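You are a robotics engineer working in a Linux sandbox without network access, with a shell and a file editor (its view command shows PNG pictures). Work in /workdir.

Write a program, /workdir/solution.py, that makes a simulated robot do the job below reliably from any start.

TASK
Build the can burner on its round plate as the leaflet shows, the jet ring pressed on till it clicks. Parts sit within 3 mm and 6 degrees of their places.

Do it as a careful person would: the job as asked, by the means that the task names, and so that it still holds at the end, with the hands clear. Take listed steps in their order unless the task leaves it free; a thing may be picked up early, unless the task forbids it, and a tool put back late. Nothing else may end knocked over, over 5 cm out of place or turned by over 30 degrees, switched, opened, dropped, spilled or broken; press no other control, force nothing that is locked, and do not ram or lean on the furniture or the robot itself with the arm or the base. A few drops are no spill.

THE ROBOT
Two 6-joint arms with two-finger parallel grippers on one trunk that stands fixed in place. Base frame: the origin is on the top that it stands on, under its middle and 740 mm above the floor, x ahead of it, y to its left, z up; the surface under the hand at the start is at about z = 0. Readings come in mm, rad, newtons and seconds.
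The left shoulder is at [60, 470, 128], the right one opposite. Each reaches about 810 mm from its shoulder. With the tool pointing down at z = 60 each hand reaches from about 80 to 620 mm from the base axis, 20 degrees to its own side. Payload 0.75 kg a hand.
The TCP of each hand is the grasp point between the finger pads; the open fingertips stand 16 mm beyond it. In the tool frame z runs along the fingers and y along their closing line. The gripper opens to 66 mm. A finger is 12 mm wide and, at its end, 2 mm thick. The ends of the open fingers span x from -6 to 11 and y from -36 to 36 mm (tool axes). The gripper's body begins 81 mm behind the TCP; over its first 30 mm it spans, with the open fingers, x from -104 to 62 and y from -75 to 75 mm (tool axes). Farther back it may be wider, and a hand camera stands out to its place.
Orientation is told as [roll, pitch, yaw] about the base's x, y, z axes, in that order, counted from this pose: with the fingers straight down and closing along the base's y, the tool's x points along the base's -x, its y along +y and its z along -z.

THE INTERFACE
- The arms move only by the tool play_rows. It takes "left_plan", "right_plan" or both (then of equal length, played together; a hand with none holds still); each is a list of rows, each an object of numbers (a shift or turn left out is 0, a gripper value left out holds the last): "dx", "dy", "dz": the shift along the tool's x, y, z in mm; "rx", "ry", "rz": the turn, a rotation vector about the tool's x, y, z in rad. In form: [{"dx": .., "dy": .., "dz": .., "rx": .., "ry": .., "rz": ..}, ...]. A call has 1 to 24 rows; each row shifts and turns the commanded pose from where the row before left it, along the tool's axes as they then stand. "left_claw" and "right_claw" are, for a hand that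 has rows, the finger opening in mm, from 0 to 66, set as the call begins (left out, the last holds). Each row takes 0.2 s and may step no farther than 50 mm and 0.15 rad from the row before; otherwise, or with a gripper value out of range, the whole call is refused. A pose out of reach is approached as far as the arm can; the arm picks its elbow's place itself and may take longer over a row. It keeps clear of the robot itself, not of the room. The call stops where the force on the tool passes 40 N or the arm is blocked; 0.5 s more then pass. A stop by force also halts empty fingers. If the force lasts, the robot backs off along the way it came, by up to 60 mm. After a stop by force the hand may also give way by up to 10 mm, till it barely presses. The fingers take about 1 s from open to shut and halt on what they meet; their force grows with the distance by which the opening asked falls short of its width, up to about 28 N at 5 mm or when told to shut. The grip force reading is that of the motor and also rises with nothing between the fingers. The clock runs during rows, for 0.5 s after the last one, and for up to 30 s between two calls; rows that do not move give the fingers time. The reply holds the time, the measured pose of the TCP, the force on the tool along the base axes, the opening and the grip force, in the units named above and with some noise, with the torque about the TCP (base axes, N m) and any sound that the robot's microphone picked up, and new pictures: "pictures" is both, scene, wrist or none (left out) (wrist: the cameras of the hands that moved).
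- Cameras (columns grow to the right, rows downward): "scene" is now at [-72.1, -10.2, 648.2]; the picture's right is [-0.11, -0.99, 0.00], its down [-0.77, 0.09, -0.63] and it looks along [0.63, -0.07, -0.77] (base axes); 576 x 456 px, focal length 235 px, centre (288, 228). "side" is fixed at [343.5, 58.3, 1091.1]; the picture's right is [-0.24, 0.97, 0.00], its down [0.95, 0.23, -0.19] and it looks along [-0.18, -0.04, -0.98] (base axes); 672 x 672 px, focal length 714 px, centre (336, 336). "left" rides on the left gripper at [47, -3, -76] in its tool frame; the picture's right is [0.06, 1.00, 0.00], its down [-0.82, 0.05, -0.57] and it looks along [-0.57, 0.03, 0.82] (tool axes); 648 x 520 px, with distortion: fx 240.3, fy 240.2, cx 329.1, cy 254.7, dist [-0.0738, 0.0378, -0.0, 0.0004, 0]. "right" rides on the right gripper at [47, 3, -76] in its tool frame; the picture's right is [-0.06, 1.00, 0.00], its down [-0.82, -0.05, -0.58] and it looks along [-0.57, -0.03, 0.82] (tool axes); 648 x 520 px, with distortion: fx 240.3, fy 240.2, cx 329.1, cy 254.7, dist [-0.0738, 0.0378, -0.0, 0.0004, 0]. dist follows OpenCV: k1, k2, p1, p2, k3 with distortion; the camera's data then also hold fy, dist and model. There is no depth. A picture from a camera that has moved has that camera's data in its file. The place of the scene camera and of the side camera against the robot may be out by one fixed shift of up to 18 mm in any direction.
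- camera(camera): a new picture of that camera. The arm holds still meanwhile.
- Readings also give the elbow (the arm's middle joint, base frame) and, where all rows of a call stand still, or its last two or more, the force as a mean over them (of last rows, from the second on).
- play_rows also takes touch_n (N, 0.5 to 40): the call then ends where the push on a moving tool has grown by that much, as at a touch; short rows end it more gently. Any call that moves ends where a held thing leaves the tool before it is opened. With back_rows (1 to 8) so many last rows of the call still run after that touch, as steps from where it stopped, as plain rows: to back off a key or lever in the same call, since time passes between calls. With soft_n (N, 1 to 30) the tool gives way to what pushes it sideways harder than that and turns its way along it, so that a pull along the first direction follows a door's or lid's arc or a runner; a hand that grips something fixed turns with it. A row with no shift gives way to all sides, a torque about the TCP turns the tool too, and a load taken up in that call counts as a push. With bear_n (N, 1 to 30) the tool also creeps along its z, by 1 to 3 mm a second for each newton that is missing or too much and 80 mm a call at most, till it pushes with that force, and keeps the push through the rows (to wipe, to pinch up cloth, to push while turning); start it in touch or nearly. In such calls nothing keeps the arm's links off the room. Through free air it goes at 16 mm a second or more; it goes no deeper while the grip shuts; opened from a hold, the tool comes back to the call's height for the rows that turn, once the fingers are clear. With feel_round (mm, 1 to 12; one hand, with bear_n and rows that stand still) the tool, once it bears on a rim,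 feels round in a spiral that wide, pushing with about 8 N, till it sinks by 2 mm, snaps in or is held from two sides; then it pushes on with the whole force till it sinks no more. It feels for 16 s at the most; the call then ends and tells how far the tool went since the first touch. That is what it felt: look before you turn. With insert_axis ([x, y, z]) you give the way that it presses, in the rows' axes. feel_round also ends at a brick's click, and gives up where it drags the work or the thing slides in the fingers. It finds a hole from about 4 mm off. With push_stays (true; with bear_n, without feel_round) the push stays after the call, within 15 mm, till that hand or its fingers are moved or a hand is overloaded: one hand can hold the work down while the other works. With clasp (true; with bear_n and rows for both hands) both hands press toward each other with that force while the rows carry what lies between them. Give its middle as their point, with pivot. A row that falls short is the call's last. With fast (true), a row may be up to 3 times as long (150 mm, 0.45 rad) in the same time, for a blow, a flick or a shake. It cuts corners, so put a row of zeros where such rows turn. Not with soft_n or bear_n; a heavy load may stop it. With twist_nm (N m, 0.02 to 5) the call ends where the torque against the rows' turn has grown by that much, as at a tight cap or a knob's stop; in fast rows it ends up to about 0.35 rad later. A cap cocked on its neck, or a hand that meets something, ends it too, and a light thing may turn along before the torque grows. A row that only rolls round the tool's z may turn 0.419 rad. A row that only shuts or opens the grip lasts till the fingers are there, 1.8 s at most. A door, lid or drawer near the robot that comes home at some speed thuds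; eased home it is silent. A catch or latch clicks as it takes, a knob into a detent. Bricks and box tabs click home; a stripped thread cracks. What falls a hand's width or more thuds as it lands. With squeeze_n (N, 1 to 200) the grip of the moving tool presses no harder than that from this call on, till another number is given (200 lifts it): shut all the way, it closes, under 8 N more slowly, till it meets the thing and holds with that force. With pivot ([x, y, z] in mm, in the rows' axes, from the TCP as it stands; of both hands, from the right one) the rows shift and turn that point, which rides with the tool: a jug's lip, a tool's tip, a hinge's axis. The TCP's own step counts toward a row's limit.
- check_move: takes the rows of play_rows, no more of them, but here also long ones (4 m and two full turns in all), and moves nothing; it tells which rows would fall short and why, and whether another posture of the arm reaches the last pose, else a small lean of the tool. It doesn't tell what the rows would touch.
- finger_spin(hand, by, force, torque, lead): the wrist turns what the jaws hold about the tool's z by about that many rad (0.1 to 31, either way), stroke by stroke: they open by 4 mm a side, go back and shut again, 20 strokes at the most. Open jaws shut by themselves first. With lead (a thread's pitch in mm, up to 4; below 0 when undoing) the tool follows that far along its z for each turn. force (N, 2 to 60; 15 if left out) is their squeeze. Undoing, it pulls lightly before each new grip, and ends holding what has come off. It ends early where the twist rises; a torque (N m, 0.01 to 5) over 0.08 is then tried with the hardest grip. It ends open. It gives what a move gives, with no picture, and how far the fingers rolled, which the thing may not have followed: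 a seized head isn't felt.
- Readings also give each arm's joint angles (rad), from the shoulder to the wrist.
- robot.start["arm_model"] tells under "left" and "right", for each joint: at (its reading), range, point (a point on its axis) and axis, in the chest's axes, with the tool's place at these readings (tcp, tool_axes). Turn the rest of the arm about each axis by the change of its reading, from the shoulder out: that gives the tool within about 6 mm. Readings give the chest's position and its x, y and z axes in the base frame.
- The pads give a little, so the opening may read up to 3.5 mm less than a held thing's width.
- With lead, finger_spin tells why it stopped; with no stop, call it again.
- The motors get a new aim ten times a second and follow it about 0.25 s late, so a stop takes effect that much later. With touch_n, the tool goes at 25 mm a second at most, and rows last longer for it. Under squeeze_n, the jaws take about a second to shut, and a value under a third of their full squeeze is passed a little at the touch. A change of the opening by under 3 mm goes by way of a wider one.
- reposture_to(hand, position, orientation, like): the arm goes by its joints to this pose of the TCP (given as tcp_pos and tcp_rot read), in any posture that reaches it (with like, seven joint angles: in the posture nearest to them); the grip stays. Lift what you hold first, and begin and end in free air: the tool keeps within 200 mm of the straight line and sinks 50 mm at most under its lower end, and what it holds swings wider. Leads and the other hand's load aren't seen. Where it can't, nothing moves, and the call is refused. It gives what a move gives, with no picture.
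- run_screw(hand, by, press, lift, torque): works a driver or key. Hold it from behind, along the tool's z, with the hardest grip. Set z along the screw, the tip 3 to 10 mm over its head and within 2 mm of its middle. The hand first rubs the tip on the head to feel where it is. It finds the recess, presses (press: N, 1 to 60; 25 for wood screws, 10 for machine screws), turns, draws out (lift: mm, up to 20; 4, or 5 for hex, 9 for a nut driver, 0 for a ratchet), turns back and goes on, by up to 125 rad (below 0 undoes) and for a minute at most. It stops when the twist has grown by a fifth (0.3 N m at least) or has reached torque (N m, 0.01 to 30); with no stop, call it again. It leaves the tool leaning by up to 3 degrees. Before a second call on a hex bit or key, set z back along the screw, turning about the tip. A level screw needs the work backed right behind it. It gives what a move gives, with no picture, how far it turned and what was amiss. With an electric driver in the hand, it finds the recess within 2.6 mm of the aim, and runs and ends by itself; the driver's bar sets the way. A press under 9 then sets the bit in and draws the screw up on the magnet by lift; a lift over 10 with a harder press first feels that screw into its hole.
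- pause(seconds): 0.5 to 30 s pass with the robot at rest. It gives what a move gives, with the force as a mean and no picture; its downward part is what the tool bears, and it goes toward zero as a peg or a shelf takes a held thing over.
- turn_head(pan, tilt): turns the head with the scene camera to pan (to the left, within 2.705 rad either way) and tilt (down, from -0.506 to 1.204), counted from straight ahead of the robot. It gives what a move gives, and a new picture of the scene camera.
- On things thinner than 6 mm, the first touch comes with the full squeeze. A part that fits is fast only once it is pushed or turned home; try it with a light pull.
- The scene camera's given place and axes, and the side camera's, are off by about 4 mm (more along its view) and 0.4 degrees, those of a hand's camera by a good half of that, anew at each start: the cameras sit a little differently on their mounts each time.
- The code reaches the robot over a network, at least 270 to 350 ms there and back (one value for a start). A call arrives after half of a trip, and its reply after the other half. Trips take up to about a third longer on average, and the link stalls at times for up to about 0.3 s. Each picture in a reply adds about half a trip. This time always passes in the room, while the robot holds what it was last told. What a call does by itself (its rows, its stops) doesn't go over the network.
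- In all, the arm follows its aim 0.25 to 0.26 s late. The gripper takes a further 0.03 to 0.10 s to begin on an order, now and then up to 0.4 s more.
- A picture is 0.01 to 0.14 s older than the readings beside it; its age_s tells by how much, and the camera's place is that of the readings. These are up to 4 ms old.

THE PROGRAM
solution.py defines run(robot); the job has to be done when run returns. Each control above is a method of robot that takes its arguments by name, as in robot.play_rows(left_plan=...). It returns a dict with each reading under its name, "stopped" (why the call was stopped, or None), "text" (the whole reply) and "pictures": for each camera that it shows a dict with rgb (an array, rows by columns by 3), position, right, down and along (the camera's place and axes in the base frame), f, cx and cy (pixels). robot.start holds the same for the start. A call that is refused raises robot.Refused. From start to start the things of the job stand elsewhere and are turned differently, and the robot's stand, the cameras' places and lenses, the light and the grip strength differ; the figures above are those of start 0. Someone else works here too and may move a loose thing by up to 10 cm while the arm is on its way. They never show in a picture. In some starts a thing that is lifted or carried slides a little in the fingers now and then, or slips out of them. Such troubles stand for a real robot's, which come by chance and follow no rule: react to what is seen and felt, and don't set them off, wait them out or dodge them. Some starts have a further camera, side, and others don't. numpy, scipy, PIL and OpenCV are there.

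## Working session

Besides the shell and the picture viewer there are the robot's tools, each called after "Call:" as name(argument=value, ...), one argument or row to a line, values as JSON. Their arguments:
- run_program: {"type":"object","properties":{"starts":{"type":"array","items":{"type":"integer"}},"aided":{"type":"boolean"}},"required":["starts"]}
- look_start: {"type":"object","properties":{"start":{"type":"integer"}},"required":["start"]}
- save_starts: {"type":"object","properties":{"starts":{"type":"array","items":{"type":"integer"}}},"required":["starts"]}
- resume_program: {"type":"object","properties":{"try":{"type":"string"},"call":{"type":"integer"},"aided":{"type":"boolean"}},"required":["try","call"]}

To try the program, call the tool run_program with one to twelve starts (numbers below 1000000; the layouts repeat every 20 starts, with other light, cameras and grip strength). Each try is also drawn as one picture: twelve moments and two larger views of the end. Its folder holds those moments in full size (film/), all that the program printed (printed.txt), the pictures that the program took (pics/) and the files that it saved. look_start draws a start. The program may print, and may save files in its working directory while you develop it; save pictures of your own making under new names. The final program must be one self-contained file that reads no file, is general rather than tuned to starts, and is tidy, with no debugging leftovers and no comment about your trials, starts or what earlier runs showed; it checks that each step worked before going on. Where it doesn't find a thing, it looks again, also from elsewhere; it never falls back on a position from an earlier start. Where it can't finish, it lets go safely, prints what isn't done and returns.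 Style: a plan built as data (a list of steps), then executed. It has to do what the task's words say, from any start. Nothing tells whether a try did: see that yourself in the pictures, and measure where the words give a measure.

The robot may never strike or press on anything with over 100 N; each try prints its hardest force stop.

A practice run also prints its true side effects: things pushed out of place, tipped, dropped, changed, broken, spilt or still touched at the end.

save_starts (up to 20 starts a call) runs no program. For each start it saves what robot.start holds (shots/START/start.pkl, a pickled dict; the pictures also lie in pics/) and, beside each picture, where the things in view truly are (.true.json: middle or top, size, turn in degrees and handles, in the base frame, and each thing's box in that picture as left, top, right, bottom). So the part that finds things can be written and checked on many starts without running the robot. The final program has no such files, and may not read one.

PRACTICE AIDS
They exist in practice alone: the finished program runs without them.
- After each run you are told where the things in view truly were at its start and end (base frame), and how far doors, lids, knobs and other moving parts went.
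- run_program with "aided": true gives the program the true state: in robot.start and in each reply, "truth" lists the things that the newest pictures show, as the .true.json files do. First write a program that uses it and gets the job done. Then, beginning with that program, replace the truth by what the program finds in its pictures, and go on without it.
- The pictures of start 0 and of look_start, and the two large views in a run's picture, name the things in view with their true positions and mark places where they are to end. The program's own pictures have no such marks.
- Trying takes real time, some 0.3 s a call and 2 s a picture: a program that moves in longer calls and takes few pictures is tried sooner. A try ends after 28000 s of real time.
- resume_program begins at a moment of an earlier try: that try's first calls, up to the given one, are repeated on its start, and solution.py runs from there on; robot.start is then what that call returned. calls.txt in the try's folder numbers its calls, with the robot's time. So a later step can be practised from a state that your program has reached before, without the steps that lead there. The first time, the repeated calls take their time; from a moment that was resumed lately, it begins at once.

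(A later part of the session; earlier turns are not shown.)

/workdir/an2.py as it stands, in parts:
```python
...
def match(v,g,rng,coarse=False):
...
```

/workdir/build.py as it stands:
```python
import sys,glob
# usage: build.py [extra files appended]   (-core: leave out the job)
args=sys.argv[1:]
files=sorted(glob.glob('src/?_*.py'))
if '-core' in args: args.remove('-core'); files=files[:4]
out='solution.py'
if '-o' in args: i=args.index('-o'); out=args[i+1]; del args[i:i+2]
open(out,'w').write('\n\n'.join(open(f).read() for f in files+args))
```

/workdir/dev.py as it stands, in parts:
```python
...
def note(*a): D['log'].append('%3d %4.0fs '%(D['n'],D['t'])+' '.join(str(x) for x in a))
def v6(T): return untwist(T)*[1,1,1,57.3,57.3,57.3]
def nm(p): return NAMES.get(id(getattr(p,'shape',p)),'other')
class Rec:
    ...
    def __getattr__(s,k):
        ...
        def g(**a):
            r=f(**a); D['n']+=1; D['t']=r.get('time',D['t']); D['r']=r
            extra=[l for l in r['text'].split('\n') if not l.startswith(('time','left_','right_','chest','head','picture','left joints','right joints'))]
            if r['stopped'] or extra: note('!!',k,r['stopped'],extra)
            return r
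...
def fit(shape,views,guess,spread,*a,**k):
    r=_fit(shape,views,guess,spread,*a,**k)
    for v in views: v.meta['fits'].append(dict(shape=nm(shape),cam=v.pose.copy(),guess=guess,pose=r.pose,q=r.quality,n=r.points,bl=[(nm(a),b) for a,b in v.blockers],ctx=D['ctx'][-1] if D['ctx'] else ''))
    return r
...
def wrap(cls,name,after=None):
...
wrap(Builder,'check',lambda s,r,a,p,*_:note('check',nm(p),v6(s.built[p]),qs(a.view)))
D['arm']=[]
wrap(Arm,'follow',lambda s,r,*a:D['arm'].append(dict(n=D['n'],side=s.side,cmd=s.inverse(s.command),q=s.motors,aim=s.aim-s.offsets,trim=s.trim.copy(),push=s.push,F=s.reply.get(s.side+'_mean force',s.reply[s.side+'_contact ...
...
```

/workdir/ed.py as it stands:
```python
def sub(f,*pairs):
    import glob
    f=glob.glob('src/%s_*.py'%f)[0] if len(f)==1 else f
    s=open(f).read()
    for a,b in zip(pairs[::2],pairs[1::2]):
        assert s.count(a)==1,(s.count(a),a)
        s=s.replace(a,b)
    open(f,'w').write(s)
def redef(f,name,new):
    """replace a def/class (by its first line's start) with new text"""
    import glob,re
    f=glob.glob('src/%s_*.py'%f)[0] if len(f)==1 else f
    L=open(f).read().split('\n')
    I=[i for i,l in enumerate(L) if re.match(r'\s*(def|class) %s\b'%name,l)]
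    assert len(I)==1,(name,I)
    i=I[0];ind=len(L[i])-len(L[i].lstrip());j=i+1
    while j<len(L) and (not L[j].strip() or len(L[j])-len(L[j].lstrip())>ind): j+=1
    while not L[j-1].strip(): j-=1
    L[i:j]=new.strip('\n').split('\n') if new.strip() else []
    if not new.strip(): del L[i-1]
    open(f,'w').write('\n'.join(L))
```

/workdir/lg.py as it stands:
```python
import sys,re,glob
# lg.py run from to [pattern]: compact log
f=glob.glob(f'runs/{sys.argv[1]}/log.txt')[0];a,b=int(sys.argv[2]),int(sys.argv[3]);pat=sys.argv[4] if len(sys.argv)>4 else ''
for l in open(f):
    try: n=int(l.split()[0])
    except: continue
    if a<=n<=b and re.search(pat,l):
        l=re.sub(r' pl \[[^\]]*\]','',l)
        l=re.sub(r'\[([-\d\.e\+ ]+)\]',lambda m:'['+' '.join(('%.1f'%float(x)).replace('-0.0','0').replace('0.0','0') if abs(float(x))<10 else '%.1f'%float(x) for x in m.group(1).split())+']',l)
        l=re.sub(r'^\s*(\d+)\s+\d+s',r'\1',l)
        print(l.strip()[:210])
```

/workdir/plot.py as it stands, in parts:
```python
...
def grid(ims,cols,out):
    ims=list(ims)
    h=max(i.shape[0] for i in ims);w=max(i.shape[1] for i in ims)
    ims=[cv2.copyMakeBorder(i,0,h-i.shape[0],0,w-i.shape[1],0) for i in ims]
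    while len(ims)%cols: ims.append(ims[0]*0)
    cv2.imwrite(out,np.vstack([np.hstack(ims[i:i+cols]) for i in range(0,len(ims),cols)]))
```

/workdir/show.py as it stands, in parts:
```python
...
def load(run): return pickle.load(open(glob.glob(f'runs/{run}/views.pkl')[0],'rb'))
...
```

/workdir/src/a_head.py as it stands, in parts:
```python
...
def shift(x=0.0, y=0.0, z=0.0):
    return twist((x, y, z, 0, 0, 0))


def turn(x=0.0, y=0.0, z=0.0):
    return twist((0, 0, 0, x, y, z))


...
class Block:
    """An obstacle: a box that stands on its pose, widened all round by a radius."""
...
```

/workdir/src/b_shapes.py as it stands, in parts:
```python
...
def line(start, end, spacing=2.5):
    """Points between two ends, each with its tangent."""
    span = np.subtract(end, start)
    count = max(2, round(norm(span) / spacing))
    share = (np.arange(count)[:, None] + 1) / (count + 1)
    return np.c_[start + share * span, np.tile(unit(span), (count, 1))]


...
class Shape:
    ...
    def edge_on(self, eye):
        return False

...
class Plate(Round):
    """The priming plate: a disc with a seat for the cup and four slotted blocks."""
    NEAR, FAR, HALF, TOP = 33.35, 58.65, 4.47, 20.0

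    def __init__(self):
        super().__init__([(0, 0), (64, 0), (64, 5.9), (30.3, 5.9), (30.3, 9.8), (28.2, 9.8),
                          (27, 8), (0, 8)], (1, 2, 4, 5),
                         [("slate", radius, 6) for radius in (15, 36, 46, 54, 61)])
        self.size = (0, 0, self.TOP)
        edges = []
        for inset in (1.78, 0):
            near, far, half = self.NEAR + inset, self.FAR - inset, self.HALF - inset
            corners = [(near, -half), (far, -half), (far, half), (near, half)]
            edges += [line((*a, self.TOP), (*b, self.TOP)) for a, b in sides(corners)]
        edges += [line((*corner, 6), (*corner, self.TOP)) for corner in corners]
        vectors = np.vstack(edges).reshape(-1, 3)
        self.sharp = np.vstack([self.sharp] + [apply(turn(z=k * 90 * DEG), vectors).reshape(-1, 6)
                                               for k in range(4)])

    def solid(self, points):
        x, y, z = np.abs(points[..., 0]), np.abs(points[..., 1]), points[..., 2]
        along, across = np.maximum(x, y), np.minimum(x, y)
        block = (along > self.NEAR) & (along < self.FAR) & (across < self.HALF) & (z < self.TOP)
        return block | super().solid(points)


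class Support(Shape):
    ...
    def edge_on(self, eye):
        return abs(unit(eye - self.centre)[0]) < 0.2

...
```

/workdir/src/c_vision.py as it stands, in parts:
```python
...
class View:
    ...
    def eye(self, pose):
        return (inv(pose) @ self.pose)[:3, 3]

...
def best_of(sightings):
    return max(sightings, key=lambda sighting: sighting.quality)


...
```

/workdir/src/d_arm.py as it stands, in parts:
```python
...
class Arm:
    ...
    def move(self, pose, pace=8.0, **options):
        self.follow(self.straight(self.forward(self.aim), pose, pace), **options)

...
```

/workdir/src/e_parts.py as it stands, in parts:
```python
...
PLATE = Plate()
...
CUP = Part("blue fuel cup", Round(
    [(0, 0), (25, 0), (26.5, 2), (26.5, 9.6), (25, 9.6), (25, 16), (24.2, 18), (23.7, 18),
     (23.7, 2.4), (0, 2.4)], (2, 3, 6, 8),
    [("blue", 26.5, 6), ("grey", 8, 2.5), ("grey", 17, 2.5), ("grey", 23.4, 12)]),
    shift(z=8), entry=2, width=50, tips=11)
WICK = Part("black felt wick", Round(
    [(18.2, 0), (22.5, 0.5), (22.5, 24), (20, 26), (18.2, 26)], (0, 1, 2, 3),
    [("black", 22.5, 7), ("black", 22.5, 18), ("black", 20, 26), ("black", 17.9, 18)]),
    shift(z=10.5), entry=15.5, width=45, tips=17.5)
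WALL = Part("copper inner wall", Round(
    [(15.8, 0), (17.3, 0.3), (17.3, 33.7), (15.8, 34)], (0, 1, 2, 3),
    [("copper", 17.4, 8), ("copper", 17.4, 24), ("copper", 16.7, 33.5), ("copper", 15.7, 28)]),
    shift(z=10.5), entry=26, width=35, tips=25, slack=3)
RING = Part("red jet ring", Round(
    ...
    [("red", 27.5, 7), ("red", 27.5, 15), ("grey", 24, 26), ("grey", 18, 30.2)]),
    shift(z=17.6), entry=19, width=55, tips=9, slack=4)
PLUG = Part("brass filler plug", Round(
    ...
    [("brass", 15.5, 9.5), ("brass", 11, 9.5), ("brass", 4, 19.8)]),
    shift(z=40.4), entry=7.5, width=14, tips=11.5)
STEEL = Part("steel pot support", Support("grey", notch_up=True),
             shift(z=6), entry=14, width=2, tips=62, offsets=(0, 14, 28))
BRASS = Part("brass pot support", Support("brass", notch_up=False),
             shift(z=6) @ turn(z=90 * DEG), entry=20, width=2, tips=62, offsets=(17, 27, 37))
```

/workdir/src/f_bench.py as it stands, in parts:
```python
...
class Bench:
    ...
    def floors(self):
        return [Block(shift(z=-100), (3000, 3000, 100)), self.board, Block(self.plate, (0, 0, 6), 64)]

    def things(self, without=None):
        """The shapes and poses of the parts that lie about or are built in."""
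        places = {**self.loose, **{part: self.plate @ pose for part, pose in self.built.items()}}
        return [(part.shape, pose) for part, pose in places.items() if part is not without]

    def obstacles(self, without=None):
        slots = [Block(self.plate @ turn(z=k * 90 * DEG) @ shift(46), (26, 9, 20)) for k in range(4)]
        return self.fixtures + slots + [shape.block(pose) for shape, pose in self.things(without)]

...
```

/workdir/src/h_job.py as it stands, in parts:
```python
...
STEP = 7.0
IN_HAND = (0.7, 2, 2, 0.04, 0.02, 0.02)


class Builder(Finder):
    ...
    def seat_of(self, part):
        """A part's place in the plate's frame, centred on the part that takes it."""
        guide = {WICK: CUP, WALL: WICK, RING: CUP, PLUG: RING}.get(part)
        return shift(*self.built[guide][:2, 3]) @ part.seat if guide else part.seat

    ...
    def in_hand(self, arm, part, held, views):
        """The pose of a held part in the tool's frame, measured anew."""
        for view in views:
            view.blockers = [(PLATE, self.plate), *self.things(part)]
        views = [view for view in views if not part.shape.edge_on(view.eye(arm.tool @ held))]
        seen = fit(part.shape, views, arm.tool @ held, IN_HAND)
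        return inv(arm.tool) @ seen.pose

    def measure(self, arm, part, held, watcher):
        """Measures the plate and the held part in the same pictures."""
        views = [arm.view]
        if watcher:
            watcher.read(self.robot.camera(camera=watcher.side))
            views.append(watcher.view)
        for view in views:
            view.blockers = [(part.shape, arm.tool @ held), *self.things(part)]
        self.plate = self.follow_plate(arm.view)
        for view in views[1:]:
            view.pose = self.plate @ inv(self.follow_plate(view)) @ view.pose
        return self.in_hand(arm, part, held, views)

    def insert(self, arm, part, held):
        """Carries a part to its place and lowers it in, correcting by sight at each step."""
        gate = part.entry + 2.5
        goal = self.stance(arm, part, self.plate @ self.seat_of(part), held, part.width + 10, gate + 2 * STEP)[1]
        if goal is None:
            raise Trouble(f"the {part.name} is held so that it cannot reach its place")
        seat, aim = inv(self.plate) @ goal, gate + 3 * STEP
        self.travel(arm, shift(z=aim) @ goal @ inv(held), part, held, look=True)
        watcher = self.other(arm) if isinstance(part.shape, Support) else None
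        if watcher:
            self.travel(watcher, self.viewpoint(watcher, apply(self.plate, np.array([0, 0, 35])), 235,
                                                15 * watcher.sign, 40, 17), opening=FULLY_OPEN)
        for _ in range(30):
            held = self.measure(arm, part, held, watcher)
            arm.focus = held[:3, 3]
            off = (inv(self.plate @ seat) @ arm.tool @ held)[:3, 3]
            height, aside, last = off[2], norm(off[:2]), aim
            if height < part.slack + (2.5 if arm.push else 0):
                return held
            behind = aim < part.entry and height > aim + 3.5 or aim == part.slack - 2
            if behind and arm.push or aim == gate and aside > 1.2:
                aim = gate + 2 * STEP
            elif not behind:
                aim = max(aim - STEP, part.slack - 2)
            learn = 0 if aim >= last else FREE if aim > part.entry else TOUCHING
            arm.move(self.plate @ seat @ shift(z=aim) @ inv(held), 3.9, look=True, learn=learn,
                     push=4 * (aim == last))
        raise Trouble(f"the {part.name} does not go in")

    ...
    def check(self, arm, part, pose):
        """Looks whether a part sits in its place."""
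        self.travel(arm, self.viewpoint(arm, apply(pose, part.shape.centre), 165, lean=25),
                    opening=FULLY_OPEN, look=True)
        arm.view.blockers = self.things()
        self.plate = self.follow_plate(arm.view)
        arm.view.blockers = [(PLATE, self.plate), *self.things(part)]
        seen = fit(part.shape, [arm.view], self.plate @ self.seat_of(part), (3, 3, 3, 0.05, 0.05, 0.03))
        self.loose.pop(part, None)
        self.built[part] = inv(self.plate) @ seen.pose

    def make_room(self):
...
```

```bash
cd /workdir && python3 - <<'E'
from ed import *
sub('b','4.47, 20.0','4.47, 22.0','''[(0, 0), (64, 0), (64, 5.9), (30.3, 5.9), (30.3, 9.8), (28.2, 9.8),
                          (27, 8), (0, 8)]''','''[(0, 0), (64, 2), (64, 7.9), (30.3, 7.9), (30.3, 11.8), (28.2, 11.8),
                          (27, 8), (0, 8)]''','("slate", radius, 6)','("slate", radius, 8)','line((*corner, 6)','line((*corner, 8)')
sub('f','Block(self.plate, (0, 0, 6), 64)','Block(self.plate, (0, 0, 8), 64)','(26, 9, 20)','(26, 9, PLATE.TOP)')
sub('e','''[(0, 0), (25, 0), (26.5, 2), (26.5, 9.6), (25, 9.6), (25, 16), (24.2, 18), (23.7, 18),
     (23.7, 2.4), (0, 2.4)]''','''[(0, 0), (25, 0), (27, 1.9), (27, 9.6), (25.6, 9.6), (25.6, 16), (25, 18), (24.5, 18),
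     (24.3, 2.5), (0, 2.5)]''','("blue", 26.5, 6)','("blue", 27, 6)','("grey", 23.4, 12)','("grey", 24, 12)','entry=2, width=50','entry=4, width=51',
'[(18.2, 0), (22.5, 0.5), (22.5, 24), (20, 26), (18.2, 26)]','[(18.3, 0), (22.8, 1.7), (22.8, 25), (19.6, 26), (18.3, 23)]','("black", 22.5, 7), ("black", 22.5, 18), ("black", 20, 26)','("black", 22.8, 7), ("black", 22.8, 18), ("black", 21, 26)',
'shift(z=10.5), entry=15.5','shift(z=11), entry=15',
'[(15.8, 0), (17.3, 0.3), (17.3, 33.7), (15.8, 34)]','[(16.1, 0), (17.3, 1), (17.3, 34), (15.8, 34)]','shift(z=10.5), entry=26','shift(z=11), entry=26',
'shift(z=17.6), entry=19, width=55, tips=9, slack=4','shift(z=18.3), entry=19, width=55, tips=9, slack=4.5','shift(z=40.4)','shift(z=41.5)',
'shift(z=6), entry=14','shift(z=9), entry=13','shift(z=6) @','shift(z=9) @')
sub('h','''        return self.in_hand(arm, part, held, views)
''','''        if part is BRASS:
            self.sight(STEEL, views, [(part.shape, arm.tool @ held)])
        return self.in_hand(arm, part, held, views)

    def sight(self, part, views, carried=()):
        """Measures a part that has been built in."""
        for view in views:
            view.blockers = [(PLATE, self.plate), *carried, *self.things(part)]
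        seat = self.plate @ self.seat_of(part)
        views = [view for view in views if not part.shape.edge_on(view.eye(seat))]
        seen = best_of(fit(part.shape, views, seat, SEATED, start=seat @ turn(y=lean))
                       for lean in (-0.06, 0, 0.06))
        self.built[part] = inv(self.plate) @ seen.pose
        return seen.quality

    def lead_in(self, part, height):
        """The steel support leans in its slots; the brass one leans with it till their notches meet."""
        return turn(y=0.85 * self.built[STEEL][0, 2] * np.clip(height / 8, 0, 1) if part is BRASS else 0)
''','IN_HAND = (0.7, 2, 2, 0.04, 0.02, 0.02)','IN_HAND = (0.7, 2, 2, 0.04, 0.02, 0.02)\nSEATED = (2, 2, 2, 0.05, 0.05, 0.03)',
'off = (inv(self.plate @ seat) @ arm.tool @ held)[:3, 3]','off = (inv(self.plate) @ arm.tool @ held - self.lead_in(part, aim) @ seat)[:3, 3]',
'arm.move(self.plate @ seat @ shift(z=aim) @ inv(held), 3.9, look=True, learn=learn,\n                     push','arm.move(self.plate @ shift(z=aim) @ self.lead_in(part, aim) @ seat @ inv(held), 3.9,\n                     look=True, learn=learn, push',
'''        arm.view.blockers = [(PLATE, self.plate), *self.things(part)]
        seen = fit(part.shape, [arm.view], self.plate @ self.seat_of(part), (3, 3, 3, 0.05, 0.05, 0.03))
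        self.loose.pop(part, None)
        self.built[part] = inv(self.plate) @ seen.pose
''','''        self.loose.pop(part, None)
        self.sight(part, [arm.view])
''')
sub('dev.py',"D['arm']=[]","wrap(Builder,'sight',lambda s,r,p,*_:note('sight',nm(p),v6(s.built[p]),'%.2f'%r))\nD['arm']=[]","if r['stopped'] or extra:","if r['stopped'] or extra and extra!=['taken']:")
E
python3 build.py dev.py
```

```text
(no output)
```

Call:
run_program(
  starts=[9,6,1,3,4,5],
  aided=true,
)

```text
start 9: the program ran to its end; ended at 513 s after 194 calls; force stops 0; side effects: none; picture: runs/016_start9/film.png
truly, at the start (base frame, mm): blue fuel cup middle [344.0, 210.0, 18.0], turned -56.0 degrees; black felt wick middle [219.0, 289.0, 22.0], turned 153.0 degrees; copper inner wall middle [419.0, 212.0, 26.0], turned 58.0 degrees; brass filler plug middle [306.0, -261.0, 19.0], turned 168.0 degrees; steel pot support middle [355.0, -220.0, 48.0], turned -90.0 degrees; brass pot support middle [430.0, -220.0, 48.0], turned -90.0 degrees; red jet ring middle [137.0, 55.0, 15.0], turned -69.0 degrees; steel priming plate middle [309.0, -20.0, 20.0], turned -90.0 degrees; can burner board middle [344.0, -20.0, 12.0], turned -90.0 degrees; can burner leaflet middle [611.0, -8.0, 133.0], turned -92.0 degrees
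truly, at the end (base frame, mm): blue fuel cup middle [309.0, -21.0, 26.0], turned -89.0 degrees; black felt wick middle [309.0, -22.0, 33.0], turned 163.0 degrees; copper inner wall middle [309.0, -22.0, 37.0], turned 43.0 degrees; brass filler plug middle [310.0, -21.0, 60.0], turned -152.0 degrees; steel pot support middle [309.0, -19.0, 56.0], turned -90.0 degrees; brass pot support middle [309.0, -20.0, 56.0], turned 180.0 degrees; red jet ring middle [309.0, -21.0, 42.0], turned -39.0 degrees; steel priming plate middle [309.0, -20.0, 20.0], turned -90.0 degrees; can burner board middle [344.0, -20.0, 12.0], turned -90.0 degrees; teal pack towel middle [165.0, -762.0, 21.0], its own corners [[262.0, -681.0, 1.0], [236.0, -755.0, 1.0], [125.0, -864.0, 18.0], [182.0, -691.0, 7.0]], 22% lying open; blue bandana middle [470.0, -768.0, 25.0], its own corners [[526.0, -728.0, 38.0], [614.0, -743.0, 8.0], [357.0, -746.0, 91.0], [341.0, -805.0, 0.0]], 21% lying open
the black felt wick is not where it was

start 6: the program ran to its end; ended at 487 s after 185 calls; force stops 0; side effects: none; picture: runs/016_start6/film.png
truly, at the start (base frame, mm): blue fuel cup middle [362.0, 257.0, 18.0], turned 13.0 degrees; black felt wick middle [198.0, 27.0, 22.0], turned 6.0 degrees; copper inner wall middle [232.0, 251.0, 26.0], turned 1.0 degrees; brass filler plug middle [443.0, -121.0, 19.0], turned -97.0 degrees; steel pot support middle [355.0, -220.0, 48.0], turned -90.0 degrees; brass pot support middle [430.0, -220.0, 48.0], turned -90.0 degrees; red jet ring middle [219.0, -162.0, 24.0], turned -80.0 degrees; steel priming plate middle [309.0, -20.0, 20.0], turned -90.0 degrees; can burner board middle [344.0, -20.0, 12.0], turned -90.0 degrees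; can burner leaflet middle [610.0, -30.0, 133.0], turned -88.0 degrees
truly, at the end (base frame, mm): blue fuel cup middle [309.0, -20.0, 26.0], turned -3.0 degrees; black felt wick middle [309.0, -20.0, 33.0], turned 36.0 degrees; copper inner wall middle [310.0, -20.0, 37.0], turned 31.0 degrees; brass filler plug middle [309.0, -20.0, 60.0], turned 27.0 degrees; steel pot support middle [309.0, -20.0, 56.0], turned -90.0 degrees; brass pot support middle [309.0, -20.0, 56.0], turned -180.0 degrees; red jet ring middle [309.0, -20.0, 42.0], turned -95.0 degrees; steel priming plate middle [309.0, -20.0, 20.0], turned -90.0 degrees; teal pack towel middle [165.0, -762.0, 21.0], its own corners [[262.0, -681.0, 1.0], [236.0, -755.0, 1.0], [125.0, -864.0, 18.0], [182.0, -691.0, 7.0]], 22% lying open; can burner board middle [344.0, -20.0, 12.0], turned -90.0 degrees; blue bandana middle [470.0, -768.0, 25.0], its own corners [[526.0, -728.0, 38.0], [614.0, -743.0, 8.0], [357.0, -746.0, 91.0], [341.0, -805.0, 0.0]], 21% lying open

start 1: the program ran to its end; ended at 520 s after 197 calls; force stops 0; side effects: none; picture: runs/016_start1/film.png
truly, at the start (base frame, mm): blue fuel cup middle [385.0, -42.0, 18.0], turned 84.0 degrees; black felt wick middle [339.0, 301.0, 22.0], turned -51.0 degrees; copper inner wall middle [213.0, 198.0, 26.0], turned 108.0 degrees; brass filler plug middle [156.0, 10.0, 19.0], turned 16.0 degrees; steel pot support middle [305.0, -170.0, 48.0], turned -90.0 degrees; brass pot support middle [380.0, -170.0, 48.0], turned -90.0 degrees; red jet ring middle [207.0, -233.0, 24.0], turned -112.0 degrees; can burner board middle [294.0, 30.0, 12.0], turned -90.0 degrees; steel priming plate middle [259.0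, 30.0, 20.0], turned -90.0 degrees; can burner leaflet middle [566.0, 35.0, 133.0], turned -89.0 degrees
truly, at the end (base frame, mm): blue fuel cup middle [260.0, 30.0, 26.0], turned 100.0 degrees; black felt wick middle [259.0, 30.0, 33.0], turned -20.0 degrees; copper inner wall middle [259.0, 30.0, 37.0], turned 125.0 degrees; brass filler plug middle [259.0, 29.0, 60.0], turned -13.0 degrees; steel pot support middle [259.0, 30.0, 56.0], turned -90.0 degrees; brass pot support middle [259.0, 30.0, 56.0], turned 180.0 degrees; red jet ring middle [259.0, 30.0, 42.0], turned -109.0 degrees; blue bandana middle [420.0, -718.0, 25.0], its own corners [[476.0, -678.0, 38.0], [563.0, -693.0, 8.0], [307.0, -696.0, 91.0], [291.0, -755.0, 0.0]], 21% lying open; teal pack towel middle [115.0, -712.0, 21.0], its own corners [[211.0, -631.0, 1.0], [186.0, -705.0, 1.0], [75.0, -814.0, 18.0], [132.0, -641.0, 7.0]], 22% lying open; steel priming plate middle [259.0, 30.0, 20.0], turned -90.0 degrees; can burner board middle [294.0, 30.0, 12.0], turned -90.0 degrees
the black felt wick is not where it was
the steel pot support is not where it was
the steel pot support is not where it was
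the brass pot support is not where it was

start 3: the program ran to its end; ended at 512 s after 204 calls; force stops 0; side effects: none; picture: runs/016_start3/film.png
truly, at the start (base frame, mm): blue fuel cup middle [150.0, 141.0, 9.0], turned 158.0 degrees; black felt wick middle [370.0, 279.0, 22.0], turned 89.0 degrees; copper inner wall middle [341.0, 348.0, 26.0], turned 104.0 degrees; brass filler plug middle [180.0, -110.0, 14.0], turned 51.0 degrees; steel pot support middle [355.0, -170.0, 48.0], turned -90.0 degrees; brass pot support middle [430.0, -170.0, 48.0], turned -90.0 degrees; red jet ring middle [160.0, 35.0, 15.0], turned -71.0 degrees; steel priming plate middle [309.0, 30.0, 20.0], turned -90.0 degrees; can burner board middle [344.0, 30.0, 12.0], turned -90.0 degrees; can burner leaflet middle [610.0, -46.0, 133.0], turned -89.0 degrees
truly, at the end (base frame, mm): blue fuel cup middle [309.0, 29.0, 26.0], turned 172.0 degrees; black felt wick middle [309.0, 29.0, 33.0], turned 103.0 degrees; copper inner wall middle [310.0, 29.0, 37.0], turned 73.0 degrees; brass filler plug middle [310.0, 29.0, 60.0], turned -40.0 degrees; steel pot support middle [309.0, 30.0, 56.0], turned -90.0 degrees; brass pot support middle [308.0, 30.0, 56.0], turned -180.0 degrees; red jet ring middle [309.0, 29.0, 42.0], turned -42.0 degrees; teal pack towel middle [165.0, -712.0, 21.0], its own corners [[262.0, -631.0, 1.0], [236.0, -705.0, 1.0], [125.0, -814.0, 18.0], [182.0, -641.0, 7.0]], 22% lying open; blue bandana middle [470.0, -718.0, 25.0], its own corners [[526.0, -678.0, 38.0], [614.0, -693.0, 8.0], [357.0, -696.0, 91.0], [341.0, -755.0, 0.0]], 21% lying open; steel priming plate middle [309.0, 30.0, 20.0], turned -90.0 degrees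; can burner board middle [344.0, 30.0, 12.0], turned -90.0 degrees

start 4: the program ran to its end; ended at 457 s after 163 calls; force stops 0; side effects: canb high is still touched; picture: runs/016_start4/film.png
truly, at the start (base frame, mm): blue fuel cup middle [381.0, 365.0, 18.0], turned -46.0 degrees; black felt wick middle [440.0, 209.0, 22.0], turned -33.0 degrees; copper inner wall middle [292.0, 331.0, 26.0], turned 50.0 degrees; brass filler plug middle [182.0, -33.0, 15.0], turned 15.0 degrees; steel pot support middle [355.0, -120.0, 48.0], turned -90.0 degrees; brass pot support middle [430.0, -120.0, 48.0], turned -90.0 degrees; red jet ring middle [181.0, -186.0, 21.0], turned 102.0 degrees; steel priming plate middle [309.0, 80.0, 20.0], turned -90.0 degrees; can burner board middle [344.0, 80.0, 12.0], turned -90.0 degrees; can burner leaflet middle [604.0, 80.0, 133.0], turned -90.0 degrees
truly, at the end (base frame, mm): blue fuel cup middle [309.0, 80.0, 26.0], turned -76.0 degrees; black felt wick middle [309.0, 80.0, 33.0], turned -61.0 degrees; copper inner wall middle [309.0, 81.0, 37.0], turned 37.0 degrees; brass filler plug middle [310.0, 81.0, 60.0], turned 133.0 degrees; steel pot support middle [309.0, 79.0, 56.0], turned -90.0 degrees; brass pot support middle [306.0, 74.0, 90.0], turned -176.0 degrees; red jet ring middle [309.0, 80.0, 42.0], turned 44.0 degrees; steel priming plate middle [309.0, 80.0, 20.0], turned -90.0 degrees; can burner board middle [344.0, 80.0, 12.0], turned -90.0 degrees; can burner leaflet middle [604.0, 80.0, 133.0], turned -90.0 degrees
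the blue fuel cup is not where it was
Stopped: the left arm stopped: stopped in row 22 (left hand): the arm was blocked (hand on the other arm); the commanded pose is now the measured one. Not done: slot the brass pot support in across it; take the hands clear.

start 5: the program ran to its end; ended at 541 s after 224 calls; force stops 0; side effects: none; picture: runs/016_start5/film.png
truly, at the start (base frame, mm): blue fuel cup middle [174.0, 132.0, 14.0], turned -42.0 degrees; black felt wick middle [294.0, 317.0, 22.0], turned -86.0 degrees; copper inner wall middle [217.0, 253.0, 26.0], turned 42.0 degrees; brass filler plug middle [179.0, -23.0, 11.0], turned 22.0 degrees; steel pot support middle [355.0, -220.0, 48.0], turned -90.0 degrees; brass pot support middle [430.0, -220.0, 48.0], turned -90.0 degrees; red jet ring middle [239.0, -154.0, 24.0], turned 57.0 degrees; steel priming plate middle [309.0, -20.0, 20.0], turned -90.0 degrees; can burner board middle [344.0, -20.0, 12.0], turned -90.0 degrees; can burner leaflet middle [607.0, -8.0, 133.0], turned -90.0 degrees
truly, at the end (base frame, mm): blue fuel cup middle [309.0, -21.0, 26.0], turned -116.0 degrees; black felt wick middle [309.0, -21.0, 33.0], turned -86.0 degrees; copper inner wall middle [309.0, -20.0, 37.0], turned 90.0 degrees; brass filler plug middle [309.0, -20.0, 60.0], turned 7.0 degrees; steel pot support middle [309.0, -20.0, 56.0], turned -90.0 degrees; brass pot support middle [309.0, -20.0, 56.0], turned 180.0 degrees; red jet ring middle [309.0, -21.0, 42.0], turned 59.0 degrees; steel priming plate middle [309.0, -20.0, 20.0], turned -90.0 degrees; can burner board middle [344.0, -20.0, 12.0], turned -90.0 degrees; teal pack towel middle [165.0, -762.0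, 21.0], its own corners [[261.0, -681.0, 1.0], [236.0, -755.0, 1.0], [125.0, -864.0, 18.0], [182.0, -691.0, 7.0]], 22% lying open; blue bandana middle [470.0, -768.0, 25.0], its own corners [[526.0, -728.0, 38.0], [613.0, -743.0, 8.0], [357.0, -746.0, 91.0], [341.0, -805.0, 0.0]], 21% lying open
```

```bash
cd /workdir && for s in 9 1 4; do python3 lg.py 016_start$s 0 999 'examine|TROU|grip|!!' | grep -B2 -A2 -E 'TROU|!!' | cut -c1-150; echo; done; python3 lg.py 016_start9 0 999 'check|held (cup|wick)' | cut -c1-150
```

```text
21 examine cup [349.8 210.8 17.6] axis [-0.1 0.1] cup 0.57/172
32 grip wick ('left', 'tip [0 1.3 18.8] lean 15')
33 TROUBLE in examine the black felt wick is not where it was
34 grip wick ('left', 'tip [0 1.3 18.8] lean 15')
35 examine wick [252.0 194.2 21.8] axis [-0.2 -0.1] wick 0.79/184
--
79 examine ring [142.9 54.7 15.9] axis [-0.2 0.1] ring 0.78/199
80 examine ring [142.6 54.8 16.1] axis [-0.1 0.1] ring 0.78/195
97 !! play_rows None ['heard: snap']
101 grip plug ('right', 'tip [0 1.3 12.8] lean 15')
103 examine plug [312.8 -260.6 19.8] axis [-0.6 -0.1] plug 0.52/136

22 examine cup [391.0 -38.3 16.5] axis [-0.8 -0.7] cup 0.58/172
34 grip wick ('left', 'tip [0 1.3 18.8] lean 15')
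35 TROUBLE in examine the black felt wick is not where it was
36 grip wick ('left', 'tip [0 1.3 18.8] lean 15')
37 examine wick [283.2 359.7 22.4] axis [-0.2 0] wick 0.73/183
--
80 examine ring [213.5 -229.9 25.6] axis [-0.2 0] ring 0.69/197
81 examine ring [213.3 -230.0 25.6] axis [-0.1 0] ring 0.70/193
102 !! play_rows None ['heard: snap']
106 grip plug ('right', 'tip [0 1.3 12.8] lean 15')
107 examine plug [160.1 13.0 19.2] axis [-0.3 -1.4] plug 0.59/138
--
111 examine plug [160.1 13.2 18.8] axis [0.1 -1.1] plug 0.56/127
123 grip steel ('right', 'tip [0 1.3 63.3] lean 15')
124 TROUBLE in examine the steel pot support is not where it was
125 grip steel ('right', 'tip [0 1.3 63.3] lean 15')
126 TROUBLE in examine the steel pot support is not where it was
127 grip steel ('right', 'tip [0 1.3 63.3] lean 15')
128 examine steel [311.8 -165.7 50.0] axis [1.4 0.1] steel 0.43/331
--
159 grip brass ('right', 'tip [0 -25.7 63.3] lean 15')
160 examine brass [388.0 -164.6 48.8] axis [0.2 -0.9] brass 0.38/255
161 TROUBLE in examine the brass pot support is not where it was
162 grip brass ('right', 'tip [0 -25.7 63.3] lean 15')
163 examine brass [387.1 -165.4 49.4] axis [1.5 -0.3] brass 0.44/278

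17 grip cup ('left', 'tip [0 1.3 12.3] lean 15')
18 TROUBLE in examine the blue fuel cup is not where it was
19 grip cup ('left', 'tip [0 1.3 12.3] lean 15')
20 examine cup [442.5 395.3 17.8] axis [0.9 1.0] cup 0.63/175
--
78 examine ring [179.7 -188.8 21.9] axis [-13.5 -0.1] ring 0.70/197
79 examine ring [179.8 -188.6 21.9] axis [-13.5 -0.1] ring 0.69/193
98 !! play_rows None ['heard: snap']
102 grip plug ('left', 'tip [0 2.5 14.0] lean 30')
105 examine plug [183.1 -36.8 14.2] axis [-23.7 -0.1] plug 0.65/142
--
157 examine brass [430.0 -127.7 47.5] axis [1.9 -0.2]
158 examine brass [430.0 -127.7 47.5] axis [1.9 -0.2]
163 !! play_rows stopped in row 22 (left hand): the arm was blocked (hand on the other arm); the commanded pose is now the measured one ['stops so far
163 TROUBLE in follow the left arm stopped: stopped in row 22 (left hand): the arm was blocked (hand on the other arm); the commanded pose is now the 

22 held cup w 50.4 d [-0.1 0.4 -0.1 0.4 0.2 0] rel [34.2 229.8 -8.7] [-0.4 0.1] F 4.2 cup 0.60/155
23 held cup w 48.8 d [-0.2 0.3 -1.7 0.7 -0.2 0] rel [31.4 231.7 14.4] [0.1 -0.1] F -6.8 cup 0.25/153
24 held cup w 48.8 d [0 0.1 -4.2 -0.5 -0.5 0] rel [-3.5 1.0 22.5] [1.3 -0.7] F 4.1 plate 0.62/339 cup 0.54/158
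25 held cup w 48.8 d [0 0.2 -0.6 0.3 -0.1 0] rel [0.1 1.6 18.7] [0.1 -0.4] F 2.5 plate 0.64/368 cup 0.59/159
26 held cup w 48.8 d [0.1 0 0.5 0.5 -0.5 0] rel [-0.8 2.1 11.4] [0.4 0] F 3.5 plate 0.66/395 cup 0.63/159
27 held cup w 48.8 d [0 0 0 0.2 -0.4 0] rel [0.8 0.7 5.0] [0.2 0.3] F 3.7 plate 0.66/380 cup 0.65/160
28 held cup w 48.8 d [0 -0.6 -0.1 -1.9 -0.2 0] rel [-0.1 0.3 1.0] [1.6 -1.1] F 4.8 plate 0.66/390 cup 0.64/160
31 check cup [0.4 -0.9 8.0 -0.6 -0.3 0] plate 0.66/543 cup 0.65/177
40 held wick w 44.2 d [-0.5 0.8 1.3 -0.1 0.1 0] rel [-63.3 215.3 -10.5] [-0.2 0.3] F 6.9 wick 0.71/153
41 held wick w 44.2 d [0 0.3 -0.1 0.6 0 0] rel [-66.4 218.8 14.7] [0.3 -0.3] F -8.5 wick 0.77/153
42 held wick w 44.0 d [0 -0.1 0 -0.1 -0.1 0] rel [-3.0 3.2 32.7] [0.8 -0.9] F -3.2 plate 0.65/342 wick 0.70/152
43 held wick w 44.0 d [0 0 0 0 0 0] rel [-0.1 1.3 30.4] [0.3 -0.6] F 5.2 plate 0.65/305 wick 0.69/152
44 held wick w 44.0 d [0 0 0 0 0 0] rel [0.1 0.6 24.3] [0.2 -0.4] F 4.6 plate 0.65/296 wick 0.71/152
45 held wick w 44.0 d [0 0 0 0 0 0] rel [-0.2 0.5 17.7] [0.2 -0.6] F 4.8 plate 0.63/298 wick 0.66/152
46 held wick w 44.0 d [0 -0.1 0.1 0 0 0] rel [0 -0.5 8.4] [0.1 -0.2] F 4.8 plate 0.62/311 wick 0.52/147
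47 held wick w 44.0 d [0.1 -0.4 0.3 -0.3 0 0] rel [-0.7 -0.3 3.6] [0.5 -0.6] F 5.2 plate 0.64/329 wick 0.53/130
48 held wick w 44.0 d [-0.1 0.1 -0.1 0.2 0 0] rel [-0.1 -0.8 0.7] [0.2 -0.1] F 11.1 plate 0.63/330 wick 0.53/131
51 check wick [0.4 -2.1 11.4 0 -0.1 0] plate 0.64/531 wick 0.63/157
72 check wall [0.5 -2.4 11.1 0.9 0 0] plate 0.64/532 wall 0.68/115
92 check ring [0.2 -1.5 19.6 0.2 -0.1 0] plate 0.62/477 ring 0.73/207
100 check ring [0.3 -1.2 18.4 0 -0.1 0] plate 0.63/488 ring 0.75/207
118 check plug [0.4 -1.2 41.8 0.1 -0.3 0] plate 0.62/498 plug 0.61/139
148 check steel [-0.1 -0.6 9.2 0 2.7 0] plate 0.56/413 steel 0.63/311
193 check brass [0 -0.1 9.3 -0.1 0 89.7] plate 0.53/324 brass 0.66/270
```

```bash
cd /workdir && cat > slides.py <<'E'
import sys,re,glob,numpy as np
np.set_printoptions(precision=1,suppress=True)
for f in sorted(sum([glob.glob(f'runs/{a}/log.txt') for a in sys.argv[1:]],[])):
    S={};k=0
    for l in open(f):
        if ' grip ' in l:k+=1
        m=re.match(r'\s*(\d+).*held (\w+) w ([\d.]+) d \[([^\]]*)\].* (\d\.\d\d)/\d+$',l.strip())
        if m: S.setdefault((k,m[2]),[]).append((int(m[1]),float(m[3]),np.array(m[4].split(),float),float(m[5])))
    for (k,p),L in S.items():
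        d=sum(x[2] for x in L[1:])
        if len(L)>1 and (np.linalg.norm(d[:3])>2.5 or np.linalg.norm(d[3:])>3 or min(x[3] for x in L)<.35): print(f.split('/')[1],p,d,'w',L[0][1],L[-1][1],'minq',min(x[3] for x in L),[(x[0]-L[0][0],x[2][[1,2,3]]) for x in L[1:] if np.abs(x[2]).max()>1.5])
E
python3 slides.py '01[3-6]*'; python3 show.py 016_start9 22 23 24 016_start1 124 126 128 160 161
```

```text
013_start9 wick [ 0.2 -2.   5.1  4.2 -0.1  0. ] w 44.0 44.0 minq 0.43 [(2, array([0.1, 0.1, 2.6])), (3, array([-0.5,  2.2,  1.2])), (7, array([1.2, 0.9, 2.6])), (9, array([-0.8,  0.4, -1.5])), (10, array([-0.7,  0.1, -1.8]))]
013_start9 ring [-0.   0.4 -3.1  5.3  0.1  0. ] w 54.0 53.8 minq 0.72 [(3, array([ 0.1, -2.7,  1.8])), (10, array([ 0. , -0.3,  2.7]))]
014_start6 wick [ 0.3 -2.4  1.6 -2.9  0.4  0. ] w 44.2 44.2 minq 0.47 []
015_start9 wick [ 0.3 -2.6  4.1  1.9  0.3 -0. ] w 44.0 44.0 minq 0.42 [(2, array([-0.9,  2.5,  1.9])), (3, array([ 0.2, -0. ,  1.6]))]
015_start9 brass [-0.2  2.6  2.8  1.8  0.1  0.2] w 1.2 1.2 minq 0.49 []
016_start5 wall [ 0.3 -2.2 -2.5 -2.4 -0.7  0. ] w 34.0 34.0 minq 0.47 []
016_start9 cup [-0.1  0.1 -6.  -0.6 -1.9  0. ] w 50.4 48.8 minq 0.25 [(1, array([ 0.3, -1.7,  0.7])), (2, array([ 0.1, -4.2, -0.5])), (6, array([-0.6, -0.1, -1.9]))]
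016_start9 steel [-0.1  3.1 -8.7  1.4 -0.4  0.2] w 1.4 1.4 minq 0.24 [(2, array([ 1.1, -2.8, -0. ])), (6, array([ 0.9, -4.5,  1. ]))]
```

View /workdir/v/a.png

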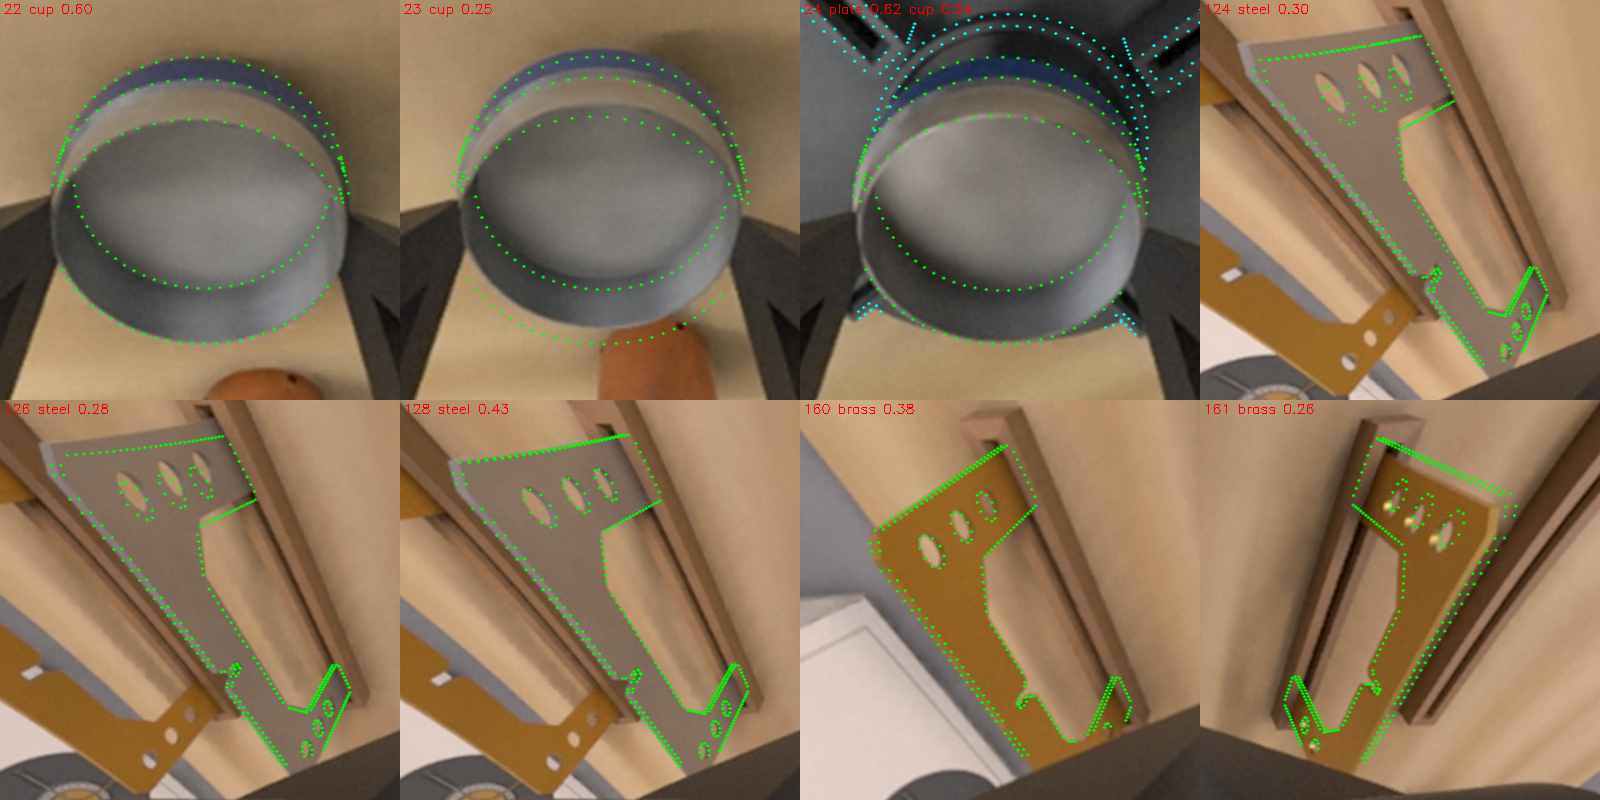

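```bash
cd /workdir && cat > t.py <<'E'
import pickle,cv2,numpy as np
from plot import grid
ims=[]
for s in range(0,20):
    st=pickle.load(open(f'shots/{s}/start.pkl','rb'))
    if s%2==0: im=st['pictures']['scene']['rgb'][130:400,120:456,::-1]
    else: im=st['pictures']['left']['rgb'][::-1,::-1,::-1]
    ims.append(cv2.resize(np.ascontiguousarray(im),(380,305),interpolation=cv2.INTER_AREA))
grid(ims[::2]+ims[1::2],5,'v/a.png')
E
python3 t.py
```

```text
(no output)
```

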